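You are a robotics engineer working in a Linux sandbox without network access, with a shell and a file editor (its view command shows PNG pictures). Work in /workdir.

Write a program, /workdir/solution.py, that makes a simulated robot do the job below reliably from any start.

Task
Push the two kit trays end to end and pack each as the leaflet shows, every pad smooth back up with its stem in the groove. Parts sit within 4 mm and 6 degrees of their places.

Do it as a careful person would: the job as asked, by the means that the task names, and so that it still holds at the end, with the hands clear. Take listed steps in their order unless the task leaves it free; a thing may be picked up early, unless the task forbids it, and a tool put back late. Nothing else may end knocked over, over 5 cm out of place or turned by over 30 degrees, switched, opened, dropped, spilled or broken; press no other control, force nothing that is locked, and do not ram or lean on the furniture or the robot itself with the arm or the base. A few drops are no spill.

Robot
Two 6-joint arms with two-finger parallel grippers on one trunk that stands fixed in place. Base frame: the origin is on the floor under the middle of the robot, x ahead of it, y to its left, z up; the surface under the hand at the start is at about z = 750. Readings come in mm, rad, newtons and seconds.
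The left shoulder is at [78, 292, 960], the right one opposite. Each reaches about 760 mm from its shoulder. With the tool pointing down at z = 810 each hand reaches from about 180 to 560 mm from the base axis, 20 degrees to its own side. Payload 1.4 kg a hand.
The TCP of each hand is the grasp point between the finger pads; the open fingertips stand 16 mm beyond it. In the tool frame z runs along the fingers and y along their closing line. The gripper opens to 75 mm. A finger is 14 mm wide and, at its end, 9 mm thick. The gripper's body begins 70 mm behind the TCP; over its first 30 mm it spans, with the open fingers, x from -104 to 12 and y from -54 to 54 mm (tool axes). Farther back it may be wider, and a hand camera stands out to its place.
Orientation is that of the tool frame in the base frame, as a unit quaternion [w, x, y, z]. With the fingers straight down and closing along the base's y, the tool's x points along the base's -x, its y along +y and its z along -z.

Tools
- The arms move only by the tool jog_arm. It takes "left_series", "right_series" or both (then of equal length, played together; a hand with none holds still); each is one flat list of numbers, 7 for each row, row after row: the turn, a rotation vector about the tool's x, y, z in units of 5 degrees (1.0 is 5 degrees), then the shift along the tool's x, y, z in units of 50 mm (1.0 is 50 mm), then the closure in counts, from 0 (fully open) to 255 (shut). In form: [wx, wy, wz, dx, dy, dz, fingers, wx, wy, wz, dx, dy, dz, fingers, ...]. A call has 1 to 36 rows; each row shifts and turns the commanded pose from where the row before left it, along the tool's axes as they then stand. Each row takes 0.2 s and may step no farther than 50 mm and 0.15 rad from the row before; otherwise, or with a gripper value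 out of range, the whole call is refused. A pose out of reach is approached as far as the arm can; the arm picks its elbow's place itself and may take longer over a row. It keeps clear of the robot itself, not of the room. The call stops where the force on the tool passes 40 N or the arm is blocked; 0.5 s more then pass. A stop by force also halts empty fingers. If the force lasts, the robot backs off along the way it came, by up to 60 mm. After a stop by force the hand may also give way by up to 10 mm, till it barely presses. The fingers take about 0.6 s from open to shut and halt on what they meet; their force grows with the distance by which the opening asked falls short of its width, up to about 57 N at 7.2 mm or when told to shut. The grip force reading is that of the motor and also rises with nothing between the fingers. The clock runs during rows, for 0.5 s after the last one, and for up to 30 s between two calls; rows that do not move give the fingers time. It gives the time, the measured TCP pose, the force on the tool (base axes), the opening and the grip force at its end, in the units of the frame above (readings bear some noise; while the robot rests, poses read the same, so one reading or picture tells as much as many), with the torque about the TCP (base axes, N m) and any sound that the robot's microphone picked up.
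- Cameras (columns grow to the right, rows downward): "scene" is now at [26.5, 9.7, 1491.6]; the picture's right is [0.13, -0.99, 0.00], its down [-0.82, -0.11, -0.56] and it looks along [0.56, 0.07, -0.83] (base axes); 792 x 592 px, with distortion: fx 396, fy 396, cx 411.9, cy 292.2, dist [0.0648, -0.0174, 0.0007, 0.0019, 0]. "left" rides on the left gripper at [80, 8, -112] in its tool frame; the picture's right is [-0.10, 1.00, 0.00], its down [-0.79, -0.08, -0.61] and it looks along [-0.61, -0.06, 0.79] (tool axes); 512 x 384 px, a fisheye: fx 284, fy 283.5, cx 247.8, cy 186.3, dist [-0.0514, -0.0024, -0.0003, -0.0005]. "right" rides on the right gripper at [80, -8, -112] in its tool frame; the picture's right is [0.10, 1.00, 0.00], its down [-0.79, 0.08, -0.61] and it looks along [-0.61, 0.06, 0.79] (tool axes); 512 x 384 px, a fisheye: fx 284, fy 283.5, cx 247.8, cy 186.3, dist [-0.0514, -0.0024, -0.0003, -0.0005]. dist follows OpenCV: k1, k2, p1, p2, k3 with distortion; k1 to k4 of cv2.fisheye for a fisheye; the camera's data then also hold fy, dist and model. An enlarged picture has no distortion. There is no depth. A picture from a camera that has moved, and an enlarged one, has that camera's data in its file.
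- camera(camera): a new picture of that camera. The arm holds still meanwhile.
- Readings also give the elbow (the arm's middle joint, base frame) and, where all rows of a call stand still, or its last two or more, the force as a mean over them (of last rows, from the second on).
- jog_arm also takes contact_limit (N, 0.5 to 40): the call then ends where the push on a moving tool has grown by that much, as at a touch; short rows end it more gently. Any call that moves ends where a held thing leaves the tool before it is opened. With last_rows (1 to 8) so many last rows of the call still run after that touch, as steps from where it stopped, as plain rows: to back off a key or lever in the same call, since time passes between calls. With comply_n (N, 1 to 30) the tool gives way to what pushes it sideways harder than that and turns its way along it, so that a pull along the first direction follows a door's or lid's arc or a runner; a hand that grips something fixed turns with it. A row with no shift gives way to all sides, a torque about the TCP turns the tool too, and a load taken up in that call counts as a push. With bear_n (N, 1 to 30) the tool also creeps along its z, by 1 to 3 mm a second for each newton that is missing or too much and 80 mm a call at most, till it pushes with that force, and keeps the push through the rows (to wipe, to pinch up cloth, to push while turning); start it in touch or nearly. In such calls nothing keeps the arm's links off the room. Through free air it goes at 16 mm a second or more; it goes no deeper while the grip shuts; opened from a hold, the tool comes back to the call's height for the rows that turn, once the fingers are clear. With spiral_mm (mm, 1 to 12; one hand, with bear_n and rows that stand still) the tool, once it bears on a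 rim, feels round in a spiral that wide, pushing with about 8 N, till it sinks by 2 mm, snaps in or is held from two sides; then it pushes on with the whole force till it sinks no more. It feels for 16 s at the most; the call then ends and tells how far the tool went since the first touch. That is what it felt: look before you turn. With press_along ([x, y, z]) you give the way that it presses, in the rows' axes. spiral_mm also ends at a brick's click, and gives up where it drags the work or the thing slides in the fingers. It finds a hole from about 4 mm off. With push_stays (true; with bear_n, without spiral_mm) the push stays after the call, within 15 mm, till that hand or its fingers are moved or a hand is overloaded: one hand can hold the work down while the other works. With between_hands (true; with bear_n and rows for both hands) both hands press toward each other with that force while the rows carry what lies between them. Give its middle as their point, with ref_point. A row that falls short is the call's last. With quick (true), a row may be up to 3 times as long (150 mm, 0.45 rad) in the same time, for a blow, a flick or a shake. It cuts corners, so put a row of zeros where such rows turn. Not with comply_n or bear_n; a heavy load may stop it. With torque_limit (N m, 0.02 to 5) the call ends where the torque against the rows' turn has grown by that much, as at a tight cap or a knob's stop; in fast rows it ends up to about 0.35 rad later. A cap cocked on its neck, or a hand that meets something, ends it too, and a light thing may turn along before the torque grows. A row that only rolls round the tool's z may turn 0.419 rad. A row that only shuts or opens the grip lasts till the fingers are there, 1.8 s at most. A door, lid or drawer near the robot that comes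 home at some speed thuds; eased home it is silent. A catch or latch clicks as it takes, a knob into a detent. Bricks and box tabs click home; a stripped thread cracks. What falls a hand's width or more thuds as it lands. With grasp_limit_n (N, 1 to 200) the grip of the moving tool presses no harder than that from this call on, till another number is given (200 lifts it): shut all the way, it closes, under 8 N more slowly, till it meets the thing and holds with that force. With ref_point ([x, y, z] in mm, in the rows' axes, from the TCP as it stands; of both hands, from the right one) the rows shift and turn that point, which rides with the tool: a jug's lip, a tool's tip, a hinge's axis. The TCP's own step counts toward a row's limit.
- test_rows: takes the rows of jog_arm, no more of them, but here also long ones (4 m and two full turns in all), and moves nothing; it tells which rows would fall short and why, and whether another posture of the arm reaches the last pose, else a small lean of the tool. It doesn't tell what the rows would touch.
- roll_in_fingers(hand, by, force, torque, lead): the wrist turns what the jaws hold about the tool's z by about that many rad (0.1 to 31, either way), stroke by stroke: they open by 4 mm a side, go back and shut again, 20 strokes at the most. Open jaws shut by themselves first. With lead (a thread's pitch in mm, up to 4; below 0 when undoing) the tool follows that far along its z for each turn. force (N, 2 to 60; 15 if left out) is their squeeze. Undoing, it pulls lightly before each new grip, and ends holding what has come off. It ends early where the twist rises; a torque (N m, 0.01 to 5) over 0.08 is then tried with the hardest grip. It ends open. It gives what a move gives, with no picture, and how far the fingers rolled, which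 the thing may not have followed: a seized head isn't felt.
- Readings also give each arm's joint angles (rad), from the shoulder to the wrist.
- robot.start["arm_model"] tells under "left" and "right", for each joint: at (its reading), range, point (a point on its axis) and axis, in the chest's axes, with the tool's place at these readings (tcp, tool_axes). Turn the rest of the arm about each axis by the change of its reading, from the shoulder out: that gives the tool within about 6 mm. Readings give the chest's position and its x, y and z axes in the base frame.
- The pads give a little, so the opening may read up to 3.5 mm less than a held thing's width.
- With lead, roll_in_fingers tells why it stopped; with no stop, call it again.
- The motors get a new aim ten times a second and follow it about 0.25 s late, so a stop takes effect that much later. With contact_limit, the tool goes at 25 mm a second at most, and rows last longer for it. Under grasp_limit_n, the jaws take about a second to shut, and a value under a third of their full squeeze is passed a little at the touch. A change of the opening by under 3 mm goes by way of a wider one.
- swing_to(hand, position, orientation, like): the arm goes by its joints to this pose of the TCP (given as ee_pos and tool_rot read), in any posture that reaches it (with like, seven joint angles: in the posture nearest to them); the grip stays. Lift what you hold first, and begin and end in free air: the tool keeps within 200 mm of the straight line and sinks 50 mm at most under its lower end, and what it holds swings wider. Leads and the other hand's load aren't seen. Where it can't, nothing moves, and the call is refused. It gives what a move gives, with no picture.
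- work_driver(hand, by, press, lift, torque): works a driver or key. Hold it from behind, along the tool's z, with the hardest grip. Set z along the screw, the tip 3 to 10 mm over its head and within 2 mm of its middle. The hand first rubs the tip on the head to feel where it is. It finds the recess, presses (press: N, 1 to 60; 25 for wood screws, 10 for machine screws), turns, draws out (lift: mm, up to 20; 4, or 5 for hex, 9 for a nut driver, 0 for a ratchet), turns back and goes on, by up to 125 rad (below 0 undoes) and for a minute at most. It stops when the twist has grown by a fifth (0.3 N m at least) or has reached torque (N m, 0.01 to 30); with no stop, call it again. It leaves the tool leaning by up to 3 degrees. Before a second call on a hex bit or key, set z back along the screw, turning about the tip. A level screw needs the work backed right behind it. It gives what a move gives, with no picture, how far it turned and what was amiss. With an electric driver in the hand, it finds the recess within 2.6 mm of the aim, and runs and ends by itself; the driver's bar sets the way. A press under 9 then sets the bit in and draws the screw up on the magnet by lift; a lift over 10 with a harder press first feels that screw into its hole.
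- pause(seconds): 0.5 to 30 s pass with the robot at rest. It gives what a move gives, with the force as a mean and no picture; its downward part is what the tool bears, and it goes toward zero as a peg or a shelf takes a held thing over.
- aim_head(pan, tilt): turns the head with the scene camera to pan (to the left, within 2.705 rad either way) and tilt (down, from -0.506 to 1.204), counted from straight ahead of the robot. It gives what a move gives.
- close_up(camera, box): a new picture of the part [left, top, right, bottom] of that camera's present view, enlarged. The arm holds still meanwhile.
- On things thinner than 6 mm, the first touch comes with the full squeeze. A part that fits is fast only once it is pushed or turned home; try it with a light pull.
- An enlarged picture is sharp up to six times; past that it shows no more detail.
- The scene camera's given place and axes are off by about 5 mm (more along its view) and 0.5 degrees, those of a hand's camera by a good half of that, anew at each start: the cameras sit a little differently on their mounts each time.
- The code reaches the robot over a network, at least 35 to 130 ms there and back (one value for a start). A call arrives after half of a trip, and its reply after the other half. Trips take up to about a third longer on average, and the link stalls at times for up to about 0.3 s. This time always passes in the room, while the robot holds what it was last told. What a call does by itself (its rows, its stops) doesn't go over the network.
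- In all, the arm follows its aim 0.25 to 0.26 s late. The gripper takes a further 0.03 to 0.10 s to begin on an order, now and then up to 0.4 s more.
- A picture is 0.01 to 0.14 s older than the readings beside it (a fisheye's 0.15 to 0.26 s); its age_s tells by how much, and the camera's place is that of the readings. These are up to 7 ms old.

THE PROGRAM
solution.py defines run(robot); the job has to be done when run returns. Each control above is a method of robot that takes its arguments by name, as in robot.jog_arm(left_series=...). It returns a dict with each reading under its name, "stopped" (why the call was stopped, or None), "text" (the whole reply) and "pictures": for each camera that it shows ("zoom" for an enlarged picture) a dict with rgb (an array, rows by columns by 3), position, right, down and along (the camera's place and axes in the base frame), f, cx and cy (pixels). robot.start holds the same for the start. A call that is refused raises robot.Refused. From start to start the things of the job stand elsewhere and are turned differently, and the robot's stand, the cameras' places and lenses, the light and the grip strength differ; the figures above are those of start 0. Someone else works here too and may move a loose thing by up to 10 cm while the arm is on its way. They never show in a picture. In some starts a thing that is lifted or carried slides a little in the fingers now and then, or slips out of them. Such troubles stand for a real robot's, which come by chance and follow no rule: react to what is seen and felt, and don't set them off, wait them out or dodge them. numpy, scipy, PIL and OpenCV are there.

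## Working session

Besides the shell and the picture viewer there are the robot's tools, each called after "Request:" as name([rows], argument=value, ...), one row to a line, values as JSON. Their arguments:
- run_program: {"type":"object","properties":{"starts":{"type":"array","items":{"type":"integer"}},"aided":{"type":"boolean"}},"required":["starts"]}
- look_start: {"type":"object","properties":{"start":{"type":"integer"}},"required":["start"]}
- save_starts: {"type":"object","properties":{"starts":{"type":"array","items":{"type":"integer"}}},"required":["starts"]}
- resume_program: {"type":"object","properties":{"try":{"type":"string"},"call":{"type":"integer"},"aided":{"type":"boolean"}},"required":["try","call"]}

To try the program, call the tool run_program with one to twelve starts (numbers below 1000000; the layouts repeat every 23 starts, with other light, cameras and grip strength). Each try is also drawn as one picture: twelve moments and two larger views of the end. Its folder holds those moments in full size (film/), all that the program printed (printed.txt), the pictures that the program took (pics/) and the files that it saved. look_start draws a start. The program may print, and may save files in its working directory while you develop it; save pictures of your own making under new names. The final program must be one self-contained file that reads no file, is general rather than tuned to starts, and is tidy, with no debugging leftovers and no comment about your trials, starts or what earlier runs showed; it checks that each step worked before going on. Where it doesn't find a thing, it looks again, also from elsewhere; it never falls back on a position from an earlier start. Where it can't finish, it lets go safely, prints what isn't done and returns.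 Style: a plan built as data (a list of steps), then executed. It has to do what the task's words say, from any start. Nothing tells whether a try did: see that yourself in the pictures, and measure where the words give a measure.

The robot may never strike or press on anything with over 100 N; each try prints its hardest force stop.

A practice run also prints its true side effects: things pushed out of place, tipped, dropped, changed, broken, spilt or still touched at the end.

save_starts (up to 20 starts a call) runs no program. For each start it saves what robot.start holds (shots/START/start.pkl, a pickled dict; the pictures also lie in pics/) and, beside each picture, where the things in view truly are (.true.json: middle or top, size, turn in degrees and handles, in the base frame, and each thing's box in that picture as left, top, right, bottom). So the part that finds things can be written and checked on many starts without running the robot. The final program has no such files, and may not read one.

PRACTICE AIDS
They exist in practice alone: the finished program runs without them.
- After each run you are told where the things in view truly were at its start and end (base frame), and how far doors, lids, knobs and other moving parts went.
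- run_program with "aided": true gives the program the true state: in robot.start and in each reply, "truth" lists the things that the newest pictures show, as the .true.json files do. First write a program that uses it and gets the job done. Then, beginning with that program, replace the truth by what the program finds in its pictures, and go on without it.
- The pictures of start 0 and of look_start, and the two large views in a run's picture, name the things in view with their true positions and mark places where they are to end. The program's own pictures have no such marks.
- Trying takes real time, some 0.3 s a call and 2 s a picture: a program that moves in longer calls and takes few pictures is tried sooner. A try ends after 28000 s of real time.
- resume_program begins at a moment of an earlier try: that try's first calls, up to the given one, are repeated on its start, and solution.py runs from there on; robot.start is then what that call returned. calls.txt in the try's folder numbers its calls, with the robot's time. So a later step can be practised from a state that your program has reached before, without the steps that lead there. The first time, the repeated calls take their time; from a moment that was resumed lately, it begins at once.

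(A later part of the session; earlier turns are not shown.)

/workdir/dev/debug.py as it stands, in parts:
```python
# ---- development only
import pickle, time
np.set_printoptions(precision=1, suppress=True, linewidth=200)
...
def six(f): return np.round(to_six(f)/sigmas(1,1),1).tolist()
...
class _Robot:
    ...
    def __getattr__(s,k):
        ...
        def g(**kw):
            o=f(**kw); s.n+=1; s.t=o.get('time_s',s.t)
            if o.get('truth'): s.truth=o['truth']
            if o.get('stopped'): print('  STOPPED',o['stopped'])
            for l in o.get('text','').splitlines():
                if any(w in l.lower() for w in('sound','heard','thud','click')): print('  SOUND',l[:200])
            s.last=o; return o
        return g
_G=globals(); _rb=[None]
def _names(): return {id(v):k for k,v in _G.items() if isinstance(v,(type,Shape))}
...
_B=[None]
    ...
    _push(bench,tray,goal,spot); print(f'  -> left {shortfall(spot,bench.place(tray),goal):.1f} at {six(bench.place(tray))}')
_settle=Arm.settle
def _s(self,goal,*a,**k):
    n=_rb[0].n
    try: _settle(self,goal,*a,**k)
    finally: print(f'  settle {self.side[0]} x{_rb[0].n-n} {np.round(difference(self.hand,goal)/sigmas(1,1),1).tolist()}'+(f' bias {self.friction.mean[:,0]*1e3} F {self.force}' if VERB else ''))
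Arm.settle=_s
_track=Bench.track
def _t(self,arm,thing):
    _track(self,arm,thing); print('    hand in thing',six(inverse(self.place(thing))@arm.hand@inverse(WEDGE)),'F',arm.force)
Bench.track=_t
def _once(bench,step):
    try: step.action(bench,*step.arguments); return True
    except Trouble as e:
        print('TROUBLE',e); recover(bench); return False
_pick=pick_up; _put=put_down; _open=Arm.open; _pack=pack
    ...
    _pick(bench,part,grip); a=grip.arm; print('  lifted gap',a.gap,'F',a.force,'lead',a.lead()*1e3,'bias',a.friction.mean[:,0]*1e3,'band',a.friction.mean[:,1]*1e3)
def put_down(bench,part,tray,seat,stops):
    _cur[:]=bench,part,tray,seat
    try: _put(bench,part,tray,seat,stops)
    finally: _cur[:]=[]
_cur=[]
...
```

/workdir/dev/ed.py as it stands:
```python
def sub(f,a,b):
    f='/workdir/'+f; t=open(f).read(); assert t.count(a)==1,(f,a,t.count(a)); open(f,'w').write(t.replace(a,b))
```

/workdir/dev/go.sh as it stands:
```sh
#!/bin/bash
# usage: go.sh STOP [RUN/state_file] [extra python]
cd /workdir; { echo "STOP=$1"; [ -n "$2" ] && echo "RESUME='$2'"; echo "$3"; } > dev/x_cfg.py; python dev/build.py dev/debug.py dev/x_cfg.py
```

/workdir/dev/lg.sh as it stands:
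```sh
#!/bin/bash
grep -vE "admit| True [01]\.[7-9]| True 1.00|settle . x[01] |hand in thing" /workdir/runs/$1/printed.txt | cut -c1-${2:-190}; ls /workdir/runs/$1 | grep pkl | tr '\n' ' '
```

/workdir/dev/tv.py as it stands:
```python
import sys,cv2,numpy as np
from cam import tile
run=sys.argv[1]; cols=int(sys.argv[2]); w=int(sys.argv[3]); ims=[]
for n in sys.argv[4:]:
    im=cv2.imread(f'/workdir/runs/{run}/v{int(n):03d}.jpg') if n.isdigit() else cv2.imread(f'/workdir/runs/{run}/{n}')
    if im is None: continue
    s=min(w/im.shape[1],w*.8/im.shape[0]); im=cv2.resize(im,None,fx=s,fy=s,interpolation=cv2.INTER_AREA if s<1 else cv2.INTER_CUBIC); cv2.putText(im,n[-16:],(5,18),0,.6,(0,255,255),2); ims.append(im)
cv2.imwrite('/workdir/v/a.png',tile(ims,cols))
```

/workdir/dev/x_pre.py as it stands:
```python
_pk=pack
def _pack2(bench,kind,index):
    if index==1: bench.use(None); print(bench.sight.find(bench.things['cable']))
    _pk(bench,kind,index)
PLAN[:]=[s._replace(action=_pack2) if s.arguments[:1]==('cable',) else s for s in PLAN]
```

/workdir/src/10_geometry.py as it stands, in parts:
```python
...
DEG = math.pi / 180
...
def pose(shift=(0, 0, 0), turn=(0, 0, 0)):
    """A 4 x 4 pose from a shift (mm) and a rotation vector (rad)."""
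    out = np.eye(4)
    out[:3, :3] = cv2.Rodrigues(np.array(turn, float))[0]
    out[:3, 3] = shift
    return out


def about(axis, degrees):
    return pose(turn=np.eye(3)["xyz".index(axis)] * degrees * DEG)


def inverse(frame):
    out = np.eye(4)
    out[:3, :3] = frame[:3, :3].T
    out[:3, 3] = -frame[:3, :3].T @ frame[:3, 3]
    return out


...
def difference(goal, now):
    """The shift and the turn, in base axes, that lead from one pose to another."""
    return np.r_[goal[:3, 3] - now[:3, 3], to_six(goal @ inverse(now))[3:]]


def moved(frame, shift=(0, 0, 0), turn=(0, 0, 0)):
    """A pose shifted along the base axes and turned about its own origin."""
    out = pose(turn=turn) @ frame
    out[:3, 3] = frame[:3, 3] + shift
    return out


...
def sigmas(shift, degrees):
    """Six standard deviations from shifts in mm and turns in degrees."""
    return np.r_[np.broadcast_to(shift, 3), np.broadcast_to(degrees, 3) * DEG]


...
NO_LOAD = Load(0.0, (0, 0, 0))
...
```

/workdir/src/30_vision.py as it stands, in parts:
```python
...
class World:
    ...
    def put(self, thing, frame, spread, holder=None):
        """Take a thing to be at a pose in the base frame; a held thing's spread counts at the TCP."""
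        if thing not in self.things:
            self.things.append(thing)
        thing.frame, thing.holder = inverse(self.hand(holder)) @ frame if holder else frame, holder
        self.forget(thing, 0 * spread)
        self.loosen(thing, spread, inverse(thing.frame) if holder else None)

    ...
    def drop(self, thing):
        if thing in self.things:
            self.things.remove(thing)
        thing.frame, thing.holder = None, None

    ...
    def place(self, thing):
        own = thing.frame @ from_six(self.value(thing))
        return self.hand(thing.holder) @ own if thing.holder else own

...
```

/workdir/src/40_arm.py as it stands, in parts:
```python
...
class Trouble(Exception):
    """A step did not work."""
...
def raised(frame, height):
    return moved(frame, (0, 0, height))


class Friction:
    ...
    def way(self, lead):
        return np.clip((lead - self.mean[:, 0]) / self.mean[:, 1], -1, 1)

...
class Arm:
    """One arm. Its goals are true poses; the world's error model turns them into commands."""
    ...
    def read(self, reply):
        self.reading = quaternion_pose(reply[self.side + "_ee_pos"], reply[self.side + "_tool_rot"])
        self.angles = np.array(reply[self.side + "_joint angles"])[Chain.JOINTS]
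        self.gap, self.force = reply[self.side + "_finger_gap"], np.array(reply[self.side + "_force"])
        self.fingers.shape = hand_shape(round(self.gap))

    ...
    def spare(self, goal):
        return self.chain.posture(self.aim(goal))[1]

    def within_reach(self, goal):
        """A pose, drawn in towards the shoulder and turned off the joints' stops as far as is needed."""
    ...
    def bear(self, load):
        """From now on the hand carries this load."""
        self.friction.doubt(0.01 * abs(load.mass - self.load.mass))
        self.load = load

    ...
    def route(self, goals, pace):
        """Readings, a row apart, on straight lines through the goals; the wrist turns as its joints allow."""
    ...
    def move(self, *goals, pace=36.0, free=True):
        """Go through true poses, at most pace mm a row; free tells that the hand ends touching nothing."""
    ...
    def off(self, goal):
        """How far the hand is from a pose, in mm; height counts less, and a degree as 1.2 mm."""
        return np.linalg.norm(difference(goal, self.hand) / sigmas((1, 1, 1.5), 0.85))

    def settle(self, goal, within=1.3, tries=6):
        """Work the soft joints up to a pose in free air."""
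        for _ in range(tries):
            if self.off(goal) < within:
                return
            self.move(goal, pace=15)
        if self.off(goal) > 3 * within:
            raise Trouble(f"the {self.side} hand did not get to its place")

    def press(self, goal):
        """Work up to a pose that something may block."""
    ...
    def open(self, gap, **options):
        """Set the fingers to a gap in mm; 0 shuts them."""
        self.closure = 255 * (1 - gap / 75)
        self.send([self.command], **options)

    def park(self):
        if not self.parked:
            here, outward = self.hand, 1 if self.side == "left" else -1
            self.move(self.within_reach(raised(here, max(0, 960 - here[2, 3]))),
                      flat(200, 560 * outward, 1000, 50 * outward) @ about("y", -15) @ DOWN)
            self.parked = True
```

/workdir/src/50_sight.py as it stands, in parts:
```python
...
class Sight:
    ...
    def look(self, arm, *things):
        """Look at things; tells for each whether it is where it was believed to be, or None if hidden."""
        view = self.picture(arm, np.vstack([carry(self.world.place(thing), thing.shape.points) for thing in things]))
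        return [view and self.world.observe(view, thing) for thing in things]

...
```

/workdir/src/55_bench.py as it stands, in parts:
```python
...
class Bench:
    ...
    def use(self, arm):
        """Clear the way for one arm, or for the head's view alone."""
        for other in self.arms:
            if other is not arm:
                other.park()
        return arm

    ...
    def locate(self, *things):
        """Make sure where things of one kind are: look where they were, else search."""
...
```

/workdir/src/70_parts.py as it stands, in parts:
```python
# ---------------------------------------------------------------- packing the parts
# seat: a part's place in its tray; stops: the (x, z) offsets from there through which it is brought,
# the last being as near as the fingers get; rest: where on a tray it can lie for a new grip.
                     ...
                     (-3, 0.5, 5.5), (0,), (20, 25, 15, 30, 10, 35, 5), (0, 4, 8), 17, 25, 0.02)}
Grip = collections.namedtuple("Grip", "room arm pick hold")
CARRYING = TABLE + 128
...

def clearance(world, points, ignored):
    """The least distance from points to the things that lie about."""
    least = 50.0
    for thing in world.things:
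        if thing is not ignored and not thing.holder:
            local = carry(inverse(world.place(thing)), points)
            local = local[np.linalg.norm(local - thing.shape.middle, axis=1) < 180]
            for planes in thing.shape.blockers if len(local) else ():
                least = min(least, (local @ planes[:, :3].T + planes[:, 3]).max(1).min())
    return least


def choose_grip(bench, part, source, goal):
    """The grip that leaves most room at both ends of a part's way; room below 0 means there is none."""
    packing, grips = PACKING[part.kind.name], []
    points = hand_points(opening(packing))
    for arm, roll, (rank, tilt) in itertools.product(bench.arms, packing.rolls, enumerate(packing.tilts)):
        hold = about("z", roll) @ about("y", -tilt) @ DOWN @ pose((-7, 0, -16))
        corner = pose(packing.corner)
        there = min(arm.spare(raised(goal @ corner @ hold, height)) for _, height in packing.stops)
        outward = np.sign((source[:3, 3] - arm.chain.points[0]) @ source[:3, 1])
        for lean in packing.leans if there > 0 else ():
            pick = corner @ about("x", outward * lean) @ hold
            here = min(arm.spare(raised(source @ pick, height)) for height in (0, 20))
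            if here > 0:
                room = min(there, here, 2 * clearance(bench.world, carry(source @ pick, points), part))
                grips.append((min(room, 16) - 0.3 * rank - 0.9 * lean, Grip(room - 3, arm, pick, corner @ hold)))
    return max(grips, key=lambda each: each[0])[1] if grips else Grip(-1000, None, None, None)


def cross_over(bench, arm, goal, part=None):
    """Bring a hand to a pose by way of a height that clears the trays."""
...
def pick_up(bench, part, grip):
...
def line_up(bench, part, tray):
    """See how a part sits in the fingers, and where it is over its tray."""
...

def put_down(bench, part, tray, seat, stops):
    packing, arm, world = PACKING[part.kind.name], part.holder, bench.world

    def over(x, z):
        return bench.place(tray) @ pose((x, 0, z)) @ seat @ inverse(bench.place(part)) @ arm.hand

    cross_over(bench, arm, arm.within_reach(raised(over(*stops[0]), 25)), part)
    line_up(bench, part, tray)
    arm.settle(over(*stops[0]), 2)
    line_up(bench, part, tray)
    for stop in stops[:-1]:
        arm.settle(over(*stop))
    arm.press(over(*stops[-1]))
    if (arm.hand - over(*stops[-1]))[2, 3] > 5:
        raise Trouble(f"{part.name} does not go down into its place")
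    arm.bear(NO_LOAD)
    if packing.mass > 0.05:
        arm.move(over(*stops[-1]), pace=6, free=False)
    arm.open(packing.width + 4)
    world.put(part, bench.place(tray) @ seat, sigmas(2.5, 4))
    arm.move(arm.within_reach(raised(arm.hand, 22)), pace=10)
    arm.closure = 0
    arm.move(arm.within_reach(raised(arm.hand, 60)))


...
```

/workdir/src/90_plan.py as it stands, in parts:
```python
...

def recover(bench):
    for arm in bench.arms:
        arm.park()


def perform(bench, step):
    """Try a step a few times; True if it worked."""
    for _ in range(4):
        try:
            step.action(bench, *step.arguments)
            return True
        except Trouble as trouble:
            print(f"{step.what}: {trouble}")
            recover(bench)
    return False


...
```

View /workdir/v/a.png

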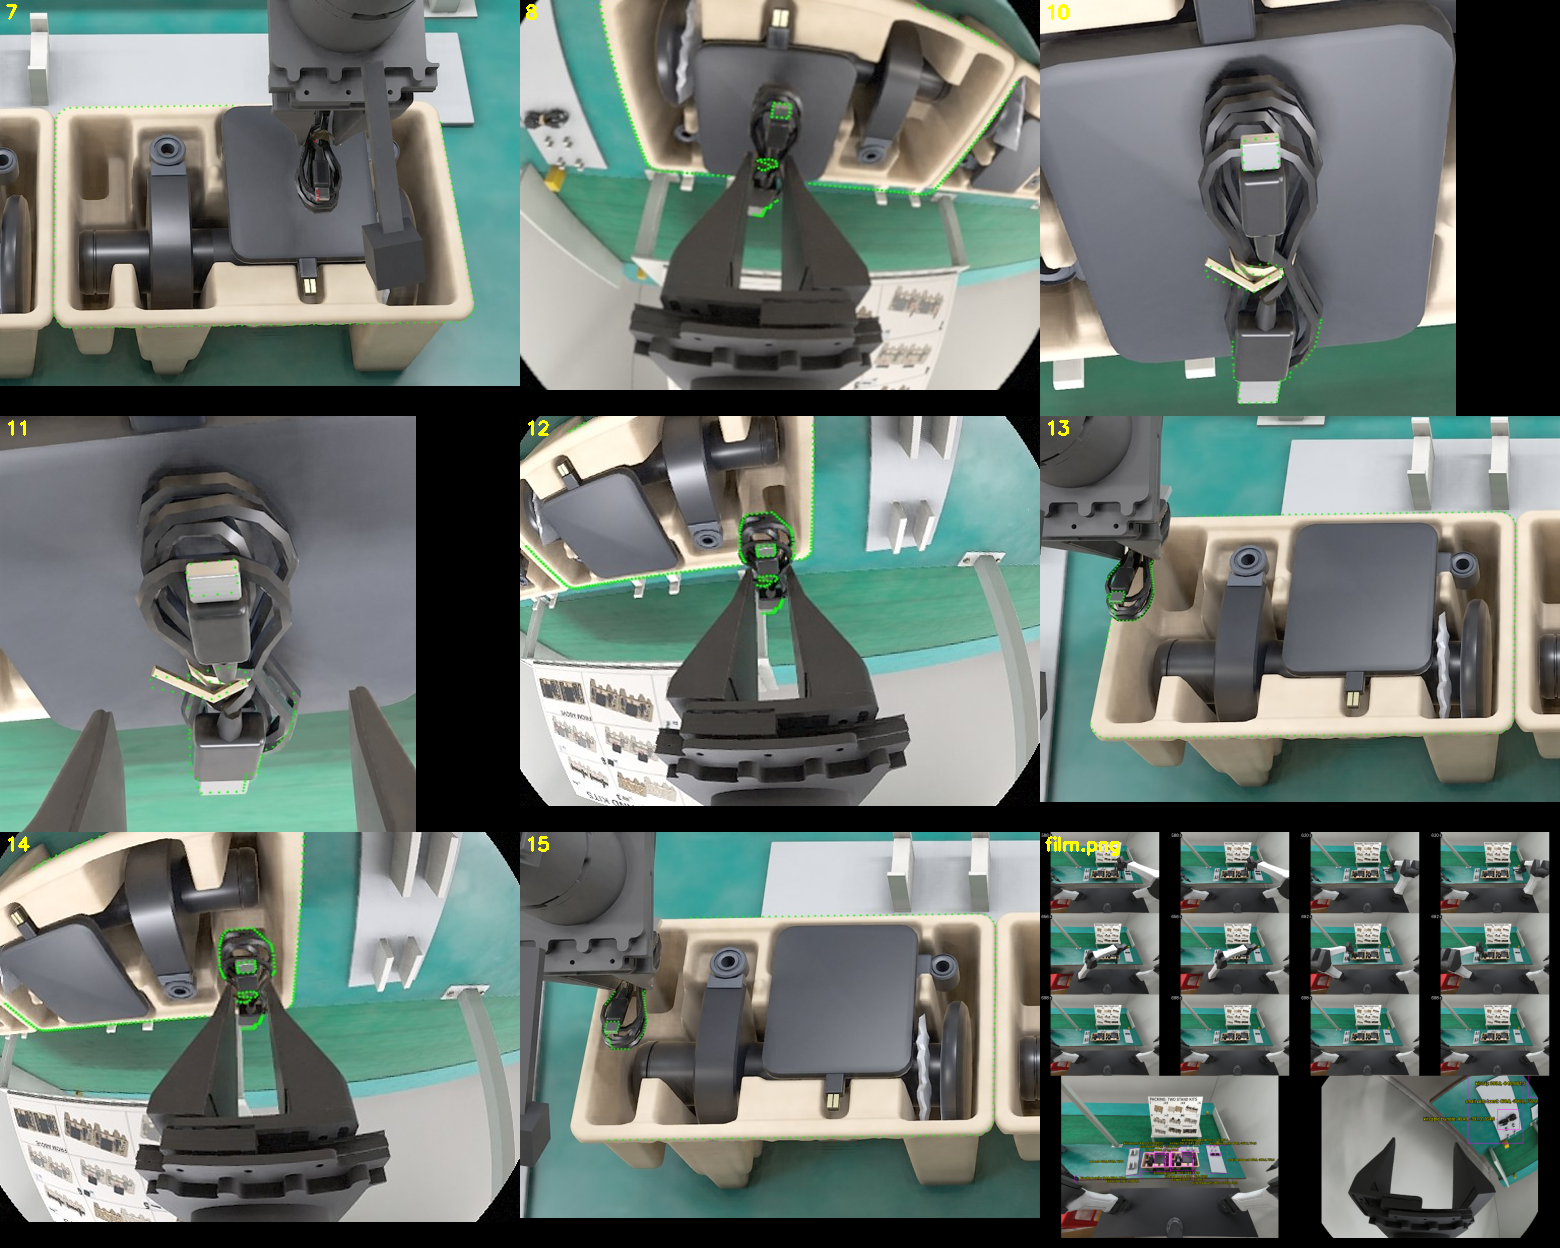

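```bash
cd /workdir; grep -E "==|closed|lifted|open" runs/033_start14/printed.txt | cut -c1-200;  grep -E "==|closed|lifted|open" runs/032_start14/printed.txt | cut -c1-200; tail -5 runs/034_start14/calls.txt | cut -c1-300
```

```text
== 11 probe call 388 t 0 real 0
== corner -3 3 before ([438.0, -395.0, 764.0], -94.0, 0, [756.0, 773.0])
  open 0: gap 16.8 force 22.1 hand moved [2.2, 0.5, -0.6, -0.0, -0.0, 0.1]
   closed ([437.0, -395.0, 765.0], -94.0, 1, [756.0, 774.0]) corner in part [-2.6, 0.2, 2.1, -1.0, -20.4, -0.1]
   lifted 16.8 ([436.0, -395.0, 788.0], -94.0, 1, [779.0, 797.0]) corner in part [-3.0, 0.6, 1.6, 0.3, -20.7, -0.3]
  open 40: gap 39.9 force 0.0 hand moved [-0.1, -0.0, -0.2, -0.0, -0.0, 0.0]
== corner -30 3 before ([435.0, -395.0, 764.0], -94.0, 0, [756.0, 773.0])
  open 0: gap 27.8 force 22.3 hand moved [1.3, 0.3, -2.6, -0.1, 0.1, -0.1]
   closed ([435.0, -395.0, 764.0], -93.0, 0, [756.0, 773.0]) corner in part [-30.9, 0.4, 0.4, -0.1, -18.6, 0.5]
   lifted 27.8 ([435.0, -395.0, 789.0], -93.0, 0, [781.0, 798.0]) corner in part [-30.8, 0.6, 0.0, -0.1, -18.5, 0.5]
  open 40: gap 39.7 force 0.0 hand moved [-1.1, -0.5, -1.0, 0.0, 0.2, -0.0]
== corner -19 3 before ([432.0, -395.0, 764.0], -93.0, 0, [756.0, 773.0])
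  open 0: gap 23.6 force 21.8 hand moved [1.5, -0.1, -1.0, -0.0, 0.0, -0.1]
   closed ([430.0, -395.0, 764.0], -90.0, 0, [756.0, 773.0]) corner in part [-18.3, -0.2, 1.6, -3.1, -19.7, -1.1]
   lifted 23.6 ([428.0, -395.0, 790.0], -90.0, 0, [781.0, 798.0]) corner in part [-18.5, -0.1, 1.3, -2.2, -18.5, -0.3]
  open 40: gap 39.7 force 0.1 hand moved [0.0, 0.2, -0.1, -0.0, 0.0, -0.0]
== corner 8 3 before ([429.0, -395.0, 764.0], -90.0, 0, [756.0, 773.0])
  open 0: gap 21.9 force 22.0 hand moved [1.9, 0.1, -2.8, 0.0, 0.2, 0.2]
   closed ([428.0, -395.0, 765.0], -91.0, 0, [756.0, 773.0]) corner in part [9.4, 0.2, 1.2, 0.1, -20.6, 1.1]
   lifted 21.9 ([426.0, -396.0, 790.0], -91.0, 0, [782.0, 799.0]) corner in part [9.2, 0.1, 1.1, 0.2, -19.4, 1.1]
  open 40: gap 40.0 force 0.1 hand moved [-0.1, -0.1, 0.1, -0.0, 0.0, 0.1]
== corner 20 3 before ([426.0, -397.0, 764.0], -91.0, 0, [756.0, 773.0])
  open 0: gap 26.6 force 22.0 hand moved [2.0, 0.5, -2.4, 0.0, 0.1, 0.3]
   closed ([426.0, -397.0, 764.0], -92.0, 0, [756.0, 773.0]) corner in part [21.0, -0.2, 1.5, 0.4, -20.9, 1.5]
   lifted 26.6 ([423.0, -396.0, 788.0], -92.0, 0, [780.0, 797.0]) corner in part [20.7, -0.1, 1.6, 0.4, -20.4, 1.7]
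  open 40: gap 39.6 force 0.0 hand moved [-0.1, 0.0, -0.0, 0.0, 0.0, 0.0]
== corner -3 7 before ([423.0, -397.0, 764.0], -92.0, 0, [756.0, 773.0])
  open 0: gap 15.9 force 21.9 hand moved [2.7, 0.3, -0.8, -0.0, -0.2, -0.1]
   closed ([423.0, -398.0, 764.0], -92.0, 0, [756.0, 773.0]) corner in part [-3.4, 0.9, 6.6, -0.4, -19.6, 1.1]
   lifted 15.8 ([422.0, -397.0, 789.0], -92.0, 2, [779.0, 799.0]) corner in part [-2.7, 1.2, 6.3, 0.0, -22.8, 1.2]
  open 40: gap 39.7 force 0.0 hand moved [-0.0, 0.0, -0.0, 0.0, 0.0, 0.0]
== end call 485 t 710 real 159
== 11 probe call 388 t 0 real 0
452 692.9 s jog_arm
453 697.8 s jog_arm
454 697.9 s camera
455 698.0 s close_up
456 698.1 s close_up
```

```bash
cd /workdir
cd dev && python - <<'E'
from ed import sub
t=open('/workdir/src/70_parts.py').read()
a=t.index('# seat: a part'); b=t.index('Grip = collections')
t=t[:a]+'''# seat: a part's place in its tray; stops: the offsets from there through which it is brought in free air;
# touches: those that follow, where it may bear on the tray, the last being as near as the fingers get;
# rest: where on a tray it can lie for a new grip. corner: where the fingertips' lowest edge goes, in the
# part's frame; rolls, tilts and leans: the hand's attitudes to choose from; width: of what is gripped;
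# force: the squeeze; mass: in kg.

Stop = collections.namedtuple("Stop", "z x y pitch yaw", defaults=(0, 0, 0, 0))
Packing = collections.namedtuple("Packing", "seat stops touches rest corner rolls tilts leans width force mass")
PACKING = {
    "post": Packing(
        seat=pose((-10.6, 1.5, 53.3)) @ about("y", -3),
        stops=[Stop(100), Stop(68), Stop(34), Stop(7)], touches=[Stop(-2)], rest=None,
        corner=(0.5, 44.9, 22), rolls=[0], tilts=[38, 40, 42, 35, 30], leans=[0], width=24, force=200, mass=0.37),
    "link": Packing(
        seat=pose((44.7, -41, 74)),
        stops=[Stop(34), Stop(20)], touches=[Stop(11)], rest=pose((-48, -20, 100)),
        corner=(0, 0, 9.2), rolls=[90, -90], tilts=[15, 20, 25, 10, 30, 5, 35, 40, 45], leans=[0],
        width=17, force=40, mass=0.05),
    "pad": Packing(
        seat=pose((14, -27.8, 95)),
        stops=[Stop(20, x=-2.5, pitch=4), Stop(9, x=-2.5, pitch=4)],
        touches=[Stop(7.5, x=2.5, pitch=4), Stop(3, x=2)], rest=None,
        corner=(-62.5, 0, 2.5), rolls=[0], tilts=[30, 35, 40, 45, 50], leans=[0], width=8.4, force=200, mass=0.08),
    "pouch": Packing(
        seat=pose((-27.3, -77, 84.5)) @ about("y", -11) @ pose((0, 0, -15)),
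        stops=[Stop(45, x=1), Stop(30, x=1), Stop(10, x=1)], touches=[Stop(7, x=-5.5)], rest=None,
        corner=(22, 0, 23), rolls=[0], tilts=[20, 25, 15], leans=[0, 3, 6, 9, 12, 15, 18], width=6, force=15, mass=0.01),
    "cable": Packing(
        seat=pose((13, 87.5, 71)) @ about("y", 10.5),
        stops=[Stop(42, y=-2.5, yaw=4), Stop(28, y=-2.5, yaw=4), Stop(14, y=-2.5, yaw=4)], touches=[Stop(6, y=-1)],
        rest=pose((14, -27.8, 104.5)),
        corner=(-3, 0.5, 5.5), rolls=[0], tilts=[28, 32, 24, 36, 20, 15, 10], leans=[0, 4, 8], width=17, force=25, mass=0.02)}
NUDGES = [(0, 0, 0), (-1, -1.5, 0), (1, 1.5, 0), (1.5, -1.5, 0)]
'''+t[b:]
t=t.replace("there = min(arm.spare(raised(goal @ corner @ hold, height)) for _, height in packing.stops)",
 "there = min(arm.spare(offset(goal, stop) @ corner @ hold) for stop in packing.stops + packing.touches)")
t=t.replace('''def clearance(''','''def offset(seat, stop):
    return moved(seat, (stop.x, stop.y, stop.z), (0, stop.pitch * DEG, stop.yaw * DEG))


def clearance(''')
a=t.index('def put_down'); 
t=t[:a]+'''def put_down(bench, part, tray, seat, stops, touches):
    packing, arm, world = PACKING[part.kind.name], bench.use(part.holder), bench.world

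    def over(stop, nudge=(0, 0, 0)):
        return bench.place(tray) @ pose(nudge) @ offset(seat, stop) @ inverse(bench.place(part)) @ arm.hand

    def lower(nudge):
        for stop in stops:
            if not arm.work_to(over(stop, nudge)):
                return False
        for stop in touches:
            arm.press(over(stop, nudge))
        return (arm.hand - over(touches[-1]))[2, 3] < 5

    cross_over(bench, arm, arm.within_reach(raised(over(stops[0]), 25)), part)
    line_up(bench, part, tray)
    for nudge in NUDGES:
        arm.settle(over(stops[0], nudge), 2)
        line_up(bench, part, tray)
        if lower(nudge):
            break
    else:
        raise Trouble(f"{part.name} does not go down into its place")
    arm.bear(NO_LOAD)
    if packing.mass > 0.1:
        arm.move(over(touches[-1]), pace=6, free=False)
    arm.open(packing.width + 4)
    world.put(part, bench.place(tray) @ seat, sigmas(2.5, 4))
    arm.move(arm.within_reach(raised(arm.hand, 22)), pace=10)
    arm.closure = 0
    arm.move(arm.within_reach(raised(arm.hand, 60)))


def fetch(bench, kind, tray):
    """Take a loose part of a kind so that it can go into a tray, with a new grip on the way if need be."""
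    packing, goal = PACKING[kind], bench.place(tray) @ PACKING[kind].seat
    loose = [part for part in bench.things[kind] if part not in bench.packed]
    grips = {part: choose_grip(bench, part, bench.place(part), goal) for part in loose}
    part = max(loose, key=lambda each: min(grips[each].room, 10) - 0.01 * np.linalg.norm((bench.place(each) - goal)[:3, 3]))
    grip = grips[part]
    if grip.room < 0 and packing.rest is not None:
        routes = [(choose_grip(bench, part, bench.place(part), bench.place(stand) @ packing.rest),
                   choose_grip(bench, part, bench.place(stand) @ packing.rest, goal), stand) for stand in bench.trays]
        first, grip, stand = max(routes, key=lambda route: min(route[0].room, route[1].room))
        if min(first.room, grip.room) >= 0:
            pick_up(bench, part, first)
            put_down(bench, part, stand, packing.rest, [Stop(16), Stop(4)], [Stop(0)])
    if grip.room < 0:
        raise Trouble(f"there is no grip that takes {part.name} to {tray.name}")
    pick_up(bench, part, grip)
    return part


def pack(bench, kind, index):
    """Put one part of a kind into a tray."""
    packing, tray = PACKING[kind], bench.trays[index]
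    part = next((part for part in bench.things[kind] if part.holder), None) or fetch(bench, kind, tray)
    arm = part.holder
    put_down(bench, part, tray, packing.seat, packing.stops, packing.touches)
    bench.packed[part] = tray
    bench.sight.look(arm, tray, part)
'''
open('/workdir/src/70_parts.py','w').write(t)
sub('src/40_arm.py','''    def settle(self, goal, within=1.3, tries=6):
        """Work the soft joints up to a pose in free air."""
        for _ in range(tries):
            if self.off(goal) < within:
                return
            self.move(goal, pace=15)
        if self.off(goal) > 3 * within:
            raise Trouble(f"the {self.side} hand did not get to its place")
''','''    def work_to(self, goal, within=1.3):
        """Work the soft joints up to a pose; False if something is in the way."""
        friction = copy.deepcopy(self.friction)
        for _ in range(6):
            if self.off(goal) < within:
                break
            self.move(goal, pace=15)
        if self.off(goal) < 3 * within:
            return True
        self.friction = friction
        return False

    def settle(self, goal, within=1.3):
        if not self.work_to(goal, within):
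            raise Trouble(f"the {self.side} hand did not get to its place")
''')
sub('src/90_plan.py','''def recover(bench):
    for arm in bench.arms:
        arm.park()
''','''def recover(bench):
    """After trouble: get the hands clear, and see afresh where things are."""
    for arm in bench.arms:
        part = next((thing for thing in bench.world.things if thing.holder is arm and thing.kind), None)
        if part and arm.gap < PACKING[part.kind.name].width - 5:
            bench.world.drop(part)
            arm.bear(NO_LOAD)
            part = None
        if not part and not arm.parked and arm.closure > 254:
            arm.open(arm.gap + 6)
        arm.park()
    for things in bench.things.values():
        loose = [thing for thing in things if thing not in bench.packed and not thing.holder]
        if loose:
            bench.locate(*loose)
''')
sub('src/90_plan.py','''    for _ in range(4):
        try:
            step.action(bench, *step.arguments)
            return True
        except Trouble as trouble:
            print(f"{step.what}: {trouble}")
            recover(bench)
''','''    for attempt in range(4):
        try:
            if attempt:
                recover(bench)
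            step.action(bench, *step.arguments)
            return True
        except Trouble as trouble:
            print(f"{step.what}: {trouble}")
''')
sub('dev/debug.py','''_settle=Arm.settle
def _s(self,goal,*a,**k):
    n=_rb[0].n
    try: _settle(self,goal,*a,**k)''','''_settle=Arm.work_to; _press=Arm.press
def _p(self,goal):
    n=_rb[0].n; _press(self,goal); print(f'  press {self.side[0]} x{_rb[0].n-n} {np.round(difference(self.hand,goal)/sigmas(1,1),1).tolist()} F {self.force}')
Arm.press=_p
def _s(self,goal,*a,**k):
    n=_rb[0].n
    try: return _settle(self,goal,*a,**k)''')
sub('dev/debug.py','Arm.settle=_s','Arm.work_to=_s')
sub('dev/debug.py','''def put_down(bench,part,tray,seat,stops):
    _cur[:]=bench,part,tray,seat
    try: _put(bench,part,tray,seat,stops)''','''def put_down(bench,part,tray,seat,*a):
    _cur[:]=bench,part,tray,seat
    try: _put(bench,part,tray,seat,*a)''')
sub('dev/debug.py',"print('TROUBLE',e); recover(bench); return False","print('TROUBLE',e); return False")
sub('dev/debug.py',"""            if o.get('truth'): s.truth=o['truth']
""","""            if o.get('truth'): s.truth=o['truth']; _watch(s,k)
""")
sub('dev/debug.py',"_G=globals(); _rb=[None]","""_seen={}
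def _watch(r,k):
    if k not in('camera','close_up'): return
    with open('truth.jsonl','a') as f: f.write(json.dumps([r.n,r.t,[(t['name'],t['centre'],t['yaw'],t['tilt'],t['foot_top_z']) for t in r.truth],[(a.gap,six(a.hand)) for a in _B[0].arms] if _B[0] else None])+'\\n')
    for t in r.truth:
        old=_seen.setdefault(t['name'],[]); c=np.array(t['centre']); full=len(old)>=(2 if t['name'].startswith('kit') else 1)
        d=[np.linalg.norm(c-o) for o in old]
        if d and min(d)<6: old[int(np.argmin(d))]=c; continue
        if not full: old.append(c); continue
        same=[np.array(u['centre']) for u in r.truth if u['name']==t['name'] and u is not t]
        d=[x+(1e4 if any(np.linalg.norm(o-u)<6 for u in same) else 0) for x,o in zip(d,old)]; i=int(np.argmin(d))
        held=_B[0] and any(x.holder and x.kind and x.kind.name in t['name'] and np.linalg.norm(_B[0].place(x)[:3,3]-c)<60 for x in _B[0].world.things)
        if not held and not(t['name']=='kit tray' and _pushing[0]): print(f"  MOVED call {r.n} {t['name']} {old[i]} -> {c} yaw {t['yaw']} tilt {t['tilt']} z {t['foot_top_z']}")
        old[i]=c
_pushing=[0]
_G=globals(); _rb=[None]""")
sub('dev/debug.py',"import pickle, time","import pickle, time, json")
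sub('dev/debug.py',"""def _t(self,arm,thing):
    _track(self,arm,thing);""","""def _t(self,arm,thing):
    _pushing[0]=1
    try: _track(self,arm,thing)
    finally: _pushing[0]=0
    pass;""")
E
cd /workdir; dev/go.sh 99 030_start14/state_11_388.pkl "$(cat dev/x_pre.py)"
```

```text
1613 lines
```

Request:
resume_program(try="030_start14", call=388, aided=true)

```text
start 14: the program crashed; ended at 730 s after 98 calls; force stops 0; side effects: kit cable1 on the floor; picture: runs/035_start14/film.png
truly, at the start (base frame, mm): kit post middle [568.0, 99.0, 804.0], turned 0.0 degrees; kit link arm middle [341.0, -391.0, 764.0], turned -90.0 degrees; kit charging pad middle [367.0, 382.0, 788.0], turned -79.0 degrees; kit screw pouch middle [546.0, -399.0, 771.0], turned -92.0 degrees; kit cable bundle middle [439.0, -395.0, 764.0], turned -94.0 degrees; kit tray middle [397.0, -136.0, 801.0], turned -80.0 degrees; kit post middle [568.0, -146.0, 804.0], turned 0.0 degrees; kit link arm middle [389.0, -393.0, 764.0], turned -93.0 degrees; kit charging pad middle [511.0, 402.0, 788.0], turned -84.0 degrees; kit screw pouch middle [596.0, -401.0, 771.0], turned -92.0 degrees; kit cable bundle middle [495.0, -397.0, 764.0], turned -91.0 degrees; kit tray middle [401.0, 154.0, 801.0], turned 90.0 degrees; post rest middle [558.0, -25.0, 775.0], turned -90.0 degrees; pad rest middle [439.0, 392.0, 767.0], turned -82.0 degrees; small parts board middle [461.0, -396.0, 759.0], turned -92.0 degrees; leaflet middle [718.0, -10.0, 1017.0], turned -91.0 degrees
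truly, at the end (base frame, mm): kit post middle [389.0, 151.0, 805.0], turned -1.0 degrees; kit link arm middle [441.0, -123.0, 832.0], turned -89.0 degrees; kit charging pad middle [396.0, 124.0, 849.0], turned -89.0 degrees; kit screw pouch middle [365.0, 76.0, 836.0], turned 1.0 degrees; kit cable bundle middle [312.0, 499.0, 22.0], turned 109.0 degrees; kit tray middle [394.0, -84.0, 801.0], turned -89.0 degrees; kit post middle [393.0, -79.0, 805.0], turned 0.0 degrees; kit link arm middle [436.0, 112.0, 832.0], turned -90.0 degrees; kit charging pad middle [400.0, -111.0, 852.0], turned -89.0 degrees; kit screw pouch middle [369.0, -158.0, 835.0], turned -4.0 degrees; kit cable bundle middle [494.0, -397.0, 764.0], turned -91.0 degrees; kit tray middle [391.0, 151.0, 801.0], turned -89.0 degrees; pad rest middle [439.0, 392.0, 767.0], turned -82.0 degrees; small parts board middle [460.0, -396.0, 759.0], turned -92.0 degrees
e l x6 [0.7, -0.7, 7.4, -0.3, -0.8, -0.1]
  settle l x2 [-0.2, 0.6, 1.4, -0.0, -0.1, -0.1]
  v18 l cable 1: True 0.71/0.72 L190 d=[-0.1, -0.1, 0.3, 0.1, 1.1, -0.3]
  v18 l tray 1: True 0.88 L352 d=[-0.1, -0.0, -0.4, -0.0, 0.0, 0.2]
  v19 s cable 1: True 0.59/0.78 L148 d=[-1.2, 0.0, -0.2, 0.1, -0.2, 0.1]
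  v19 s tray 1: True 0.79/0.95 L572 d=[-0.0, 0.0, -0.0, -0.0, -0.0, 0.0]
    belief [ 18.1  89.1 123.3] minus truth [-0.4  0.4  6.3] yaw 4.0 tilt 13 z [ 99. 136.]
  settle l x3 [0.7, -0.2, 1.0, -0.1, -0.2, 0.1]
  settle l x4 [-0.8, 0.9, -0.3, -0.1, 0.1, 0.2]
  settle l x6 [-0.7, -0.3, 7.7, 0.0, -0.3, -0.0]
  settle l x1 [1.2, -0.1, 1.6, 0.0, -0.6, -0.1]
  v20 l cable 1: True 0.64/0.71 L192 d=[0.1, -0.1, 0.7, 0.0, 0.9, -0.2]
  v20 l tray 1: True 0.87 L348 d=[-0.1, -0.4, -0.4, -0.0, 0.0, 0.1]
  v21 s cable 1: True 0.82 L122 d=[-0.5, -0.1, -0.1, -0.0, 0.0, 0.0]
  v21 s tray 1: True 0.86 L568 d=[-0.0, 0.0, -0.0, -0.0, -0.0, 0.0]
    belief [ 20.9  85.8 123.7] minus truth [1.4 0.2 6.7] yaw 4.0 tilt 14 z [ 98. 136.]
  settle l x2 [0.3, 0.4, -0.9, -0.0, -0.2, 0.1]
  settle l x2 [-0.5, 0.9, -1.0, -0.2, 0.2, 0.1]
  settle l x6 [-0.6, 0.1, 8.3, -0.1, -0.4, 0.1]
TROUBLE cable 1 does not go down into its place
not done pack a cable into the left tray
  STOPPED stopped in row 16 (left hand): the held thing left the tool; the commanded pose is now the measured one
  SOUND heard: thud
Traceback (most recent call last):
  File "solution.py", line 1537, in run
    b.use(None)
    ~~~~~^^^^^^
  File "solution.py", line 1016, in use
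    other.park()
    ~~~~~~~~~~^^
  File "solution.py", line 884, in park
    self.move(self.within_reach(raised(here, max(0, 960 - here[2, 3]))),
    ~~~~~~~~~^^^^^^^^^^^^^^^^^^^^^^^^^^^^^^^^^^^^^^^^^^^^^^^^^^^^^^^^^^^
  File "solution.py", line 836, in move
    self.send(commands)
    ~~~~~~~~~^^^^^^^^^^
  File "solution.py", line 801, in send
    raise Trouble(f"the {self.side} arm was stopped ({reply['stopped']})")
<run_path>.Trouble: the left arm was stopped (stopped in row 16 (left hand): the held thing left the tool; the commanded pose is now the measured one)
```

```bash
cd /workdir; dev/lg.sh 035_start14; cd dev; python tv.py 035_start14 2 780 end_L.jpg end_R.jpg
```

```text
== 11 pack a cable into the left tray call 388 t 0 real 0
[]
 pick cable 1 right room 23 at [438.2, -398.8, 756.0, 0.2, -0.4, -94.2] grip [-6.7, 0.5, 22.6, 0.0, -36.0, 0.0]
  settle r x2 [-0.5, 1.1, -1.4, -0.1, 0.3, 0.1]
  open 0: gap 17.5 force 22.7 hand moved [-0.1, -0.5, -1.6, 0.2, 0.1, -0.0]
  lifted gap 17.5 F [ 0.4  0.  -2.1] lead [  4.3 -16.   -4.7   7.9  -3.    6. ] bias [ 8.2 -0.6  0.2  3.   1.   8.5] band [ 4.1 14.   6.8  5.6  6.4  4.9]
  v6 r cable 1: True 0.61/0.64 L146 d=[0.3, -0.4, -0.0, 0.0, -0.0, -0.6]
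  v7 s cable 1: None 0.00 L0 d=[0.0, 0.0, 0.0, 0.0, 0.0, 0.0]
    belief [ 18.1 -30.8 154.9] minus truth [2.7 0.5 3.9] yaw -1.0 tilt 2 z [141. 160.]
  v8 r cable 1: True 0.67/0.67 L114 d=[0.1, -0.0, -0.1, 0.0, -0.1, -0.1]
  v9 s cable 1: None 0.00 L0 d=[0.0, 0.0, 0.0, 0.0, 0.0, 0.0]
    belief [ 16.9 -26.2 130.8] minus truth [3.3 1.  3.8] yaw 0.0 tilt 2 z [117. 136.]
  settle r x4 [-0.9, -0.0, 0.0, -0.2, 0.1, -0.1]
  settle r x3 [0.8, 0.0, 0.6, 0.0, 0.1, -0.2]
  press r x3 [0.7, 0.9, 1.6, 0.3, -0.3, 0.0] F [-1.7 -0.7  1.6]
  release at [0.8, 1.0, 1.7, 0.3, -0.3, 0.0] F [-1.7 -0.7  1.6] lead [  6.1  16.8 -15.   12.   -6.9   2. ] bias [ 2.6 -0.2 -4.7 -0.9 -2.1  2.5]
  open 21: gap 20.6 force 0.1 hand moved [-0.3, -0.3, -0.2, -0.1, 0.1, 0.1]
 pick cable 1 left room 28 at [412.7, 121.0, 854.5, 0.1, 0.1, -0.5] grip [-4.3, 0.5, 22.9, 0.0, -28.0, 0.0]
  MOVED call 423 kit cable bundle [405. 124. 877.] -> [405. 126. 862.] yaw 2.0 tilt 0 z [853.0, 870.0]
  settle l x2 [1.1, -0.5, 0.2, -0.2, -0.2, -0.0]
  open 0: gap 15.3 force 23.1 hand moved [-0.0, -0.6, 1.6, -0.2, -0.1, -0.1]
  lifted gap 15.3 F [-0.7 -0.1 -2.1] lead [ -2.2 -11.4 -13.8   4.1  -5.3  -3.7] bias [-2.9  1.3 -7.2 -0.9 -3.2 -0.9] band [ 4.9 13.6  7.8  4.8  6.8  4.1]
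  v12 l cable 1: True 0.61/0.62 L194 d=[-0.6, -0.6, 0.8, -0.2, 1.1, -0.5]
  v13 s cable 1: True 0.58/0.79 L162 d=[-1.0, 0.4, -0.1, 0.5, -0.4, 0.4]
    belief [ 14.4  84.2 149. ] minus truth [0.9 1.4 4. ] yaw 4.0 tilt 12 z [127. 162.]
  settle l x2 [0.8, 0.1, 0.7, -0.1, -0.0, 0.2]
  v14 l cable 1: True 0.69/0.67 L192 d=[-0.1, 0.0, 0.3, 0.1, 0.5, -0.1]
    belief [ 18.7  88.7 122.4] minus truth [1.2 1.  5.4] yaw 4.0 tilt 11 z [100. 134.]
  settle l x6 [0.5, -0.6, 7.0, -0.3, -0.3, -0.0]
  v16 l cable 1: True 0.65/0.67 L192 d=[-0.4, -0.0, 0.1, 0.1, 1.0, -0.2]
  v17 s cable 1: True 0.66/0.83 L132 d=[-0.8, 0.1, -0.0, 0.1, -0.3, 0.1]
    belief [ 17.6  85.1 120.8] minus truth [0.2 0.4 4.8] yaw 4.0 tilt 12 z [ 98. 133.]
  settle l x6 [0.7, -0.7, 7.4, -0.3, -0.8, -0.1]
  settle l x2 [-0.2, 0.6, 1.4, -0.0, -0.1, -0.1]
  v19 s cable 1: True 0.59/0.78 L148 d=[-1.2, 0.0, -0.2, 0.1, -0.2, 0.1]
    belief [ 18.1  89.1 123.3] minus truth [-0.4  0.4  6.3] yaw 4.0 tilt 13 z [ 99. 136.]
  settle l x3 [0.7, -0.2, 1.0, -0.1, -0.2, 0.1]
  settle l x4 [-0.8, 0.9, -0.3, -0.1, 0.1, 0.2]
  settle l x6 [-0.7, -0.3, 7.7, 0.0, -0.3, -0.0]
  v20 l cable 1: True 0.64/0.71 L192 d=[0.1, -0.1, 0.7, 0.0, 0.9, -0.2]
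    belief [ 20.9  85.8 123.7] minus truth [1.4 0.2 6.7] yaw 4.0 tilt 14 z [ 98. 136.]
  settle l x2 [0.3, 0.4, -0.9, -0.0, -0.2, 0.1]
  settle l x2 [-0.5, 0.9, -1.0, -0.2, 0.2, 0.1]
  settle l x6 [-0.6, 0.1, 8.3, -0.1, -0.4, 0.1]
TROUBLE cable 1 does not go down into its place
not done pack a cable into the left tray
  STOPPED stopped in row 16 (left hand): the held thing left the tool; the commanded pose is now the measured one
  SOUND heard: thud
Traceback (most recent call last):
  File "solution.py", line 1537, in run
    b.use(None)
    ~~~~~^^^^^^
  File "solution.py", line 1016, in use
    other.park()
    ~~~~~~~~~~^^
  File "solution.py", line 884, in park
    self.move(self.within_reach(raised(here, max(0, 960 - here[2, 3]))),
    ~~~~~~~~~^^^^^^^^^^^^^^^^^^^^^^^^^^^^^^^^^^^^^^^^^^^^^^^^^^^^^^^^^^^
  File "solution.py", line 836, in move
    self.send(commands)
    ~~~~~~~~~^^^^^^^^^^
  File "solution.py", line 801, in send
    raise Trouble(f"the {self.side} arm was stopped ({reply['stopped']})")
<run_path>.Trouble: the left arm was stopped (stopped in row 16 (left hand): the held thing left the tool; the commanded pose is now the measured one)
state_11_388.pkl [ WARN:0@0.025] global loadsave.cpp:275 findDecoder imread_('/workdir/runs/035_start14/end_L.jpg'): can't open/read file: check file path/integrity
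[ WARN:0@0.025] global loadsave.cpp:275 findDecoder imread_('/workdir/runs/035_start14/end_R.jpg'): can't open/read file: check file path/integrity
Traceback (most recent call last):
  File "/workdir/dev/tv.py", line 8, in <module>
    cv2.imwrite('/workdir/v/a.png',tile(ims,cols))
                                   ~~~~^^^^^^^^^^
  File "/workdir/dev/cam.py", line 30, in tile
    h=max(i.shape[0] for i in ims); w=max(i.shape[1] for i in ims)
ValueError: max() iterable argument is empty
```

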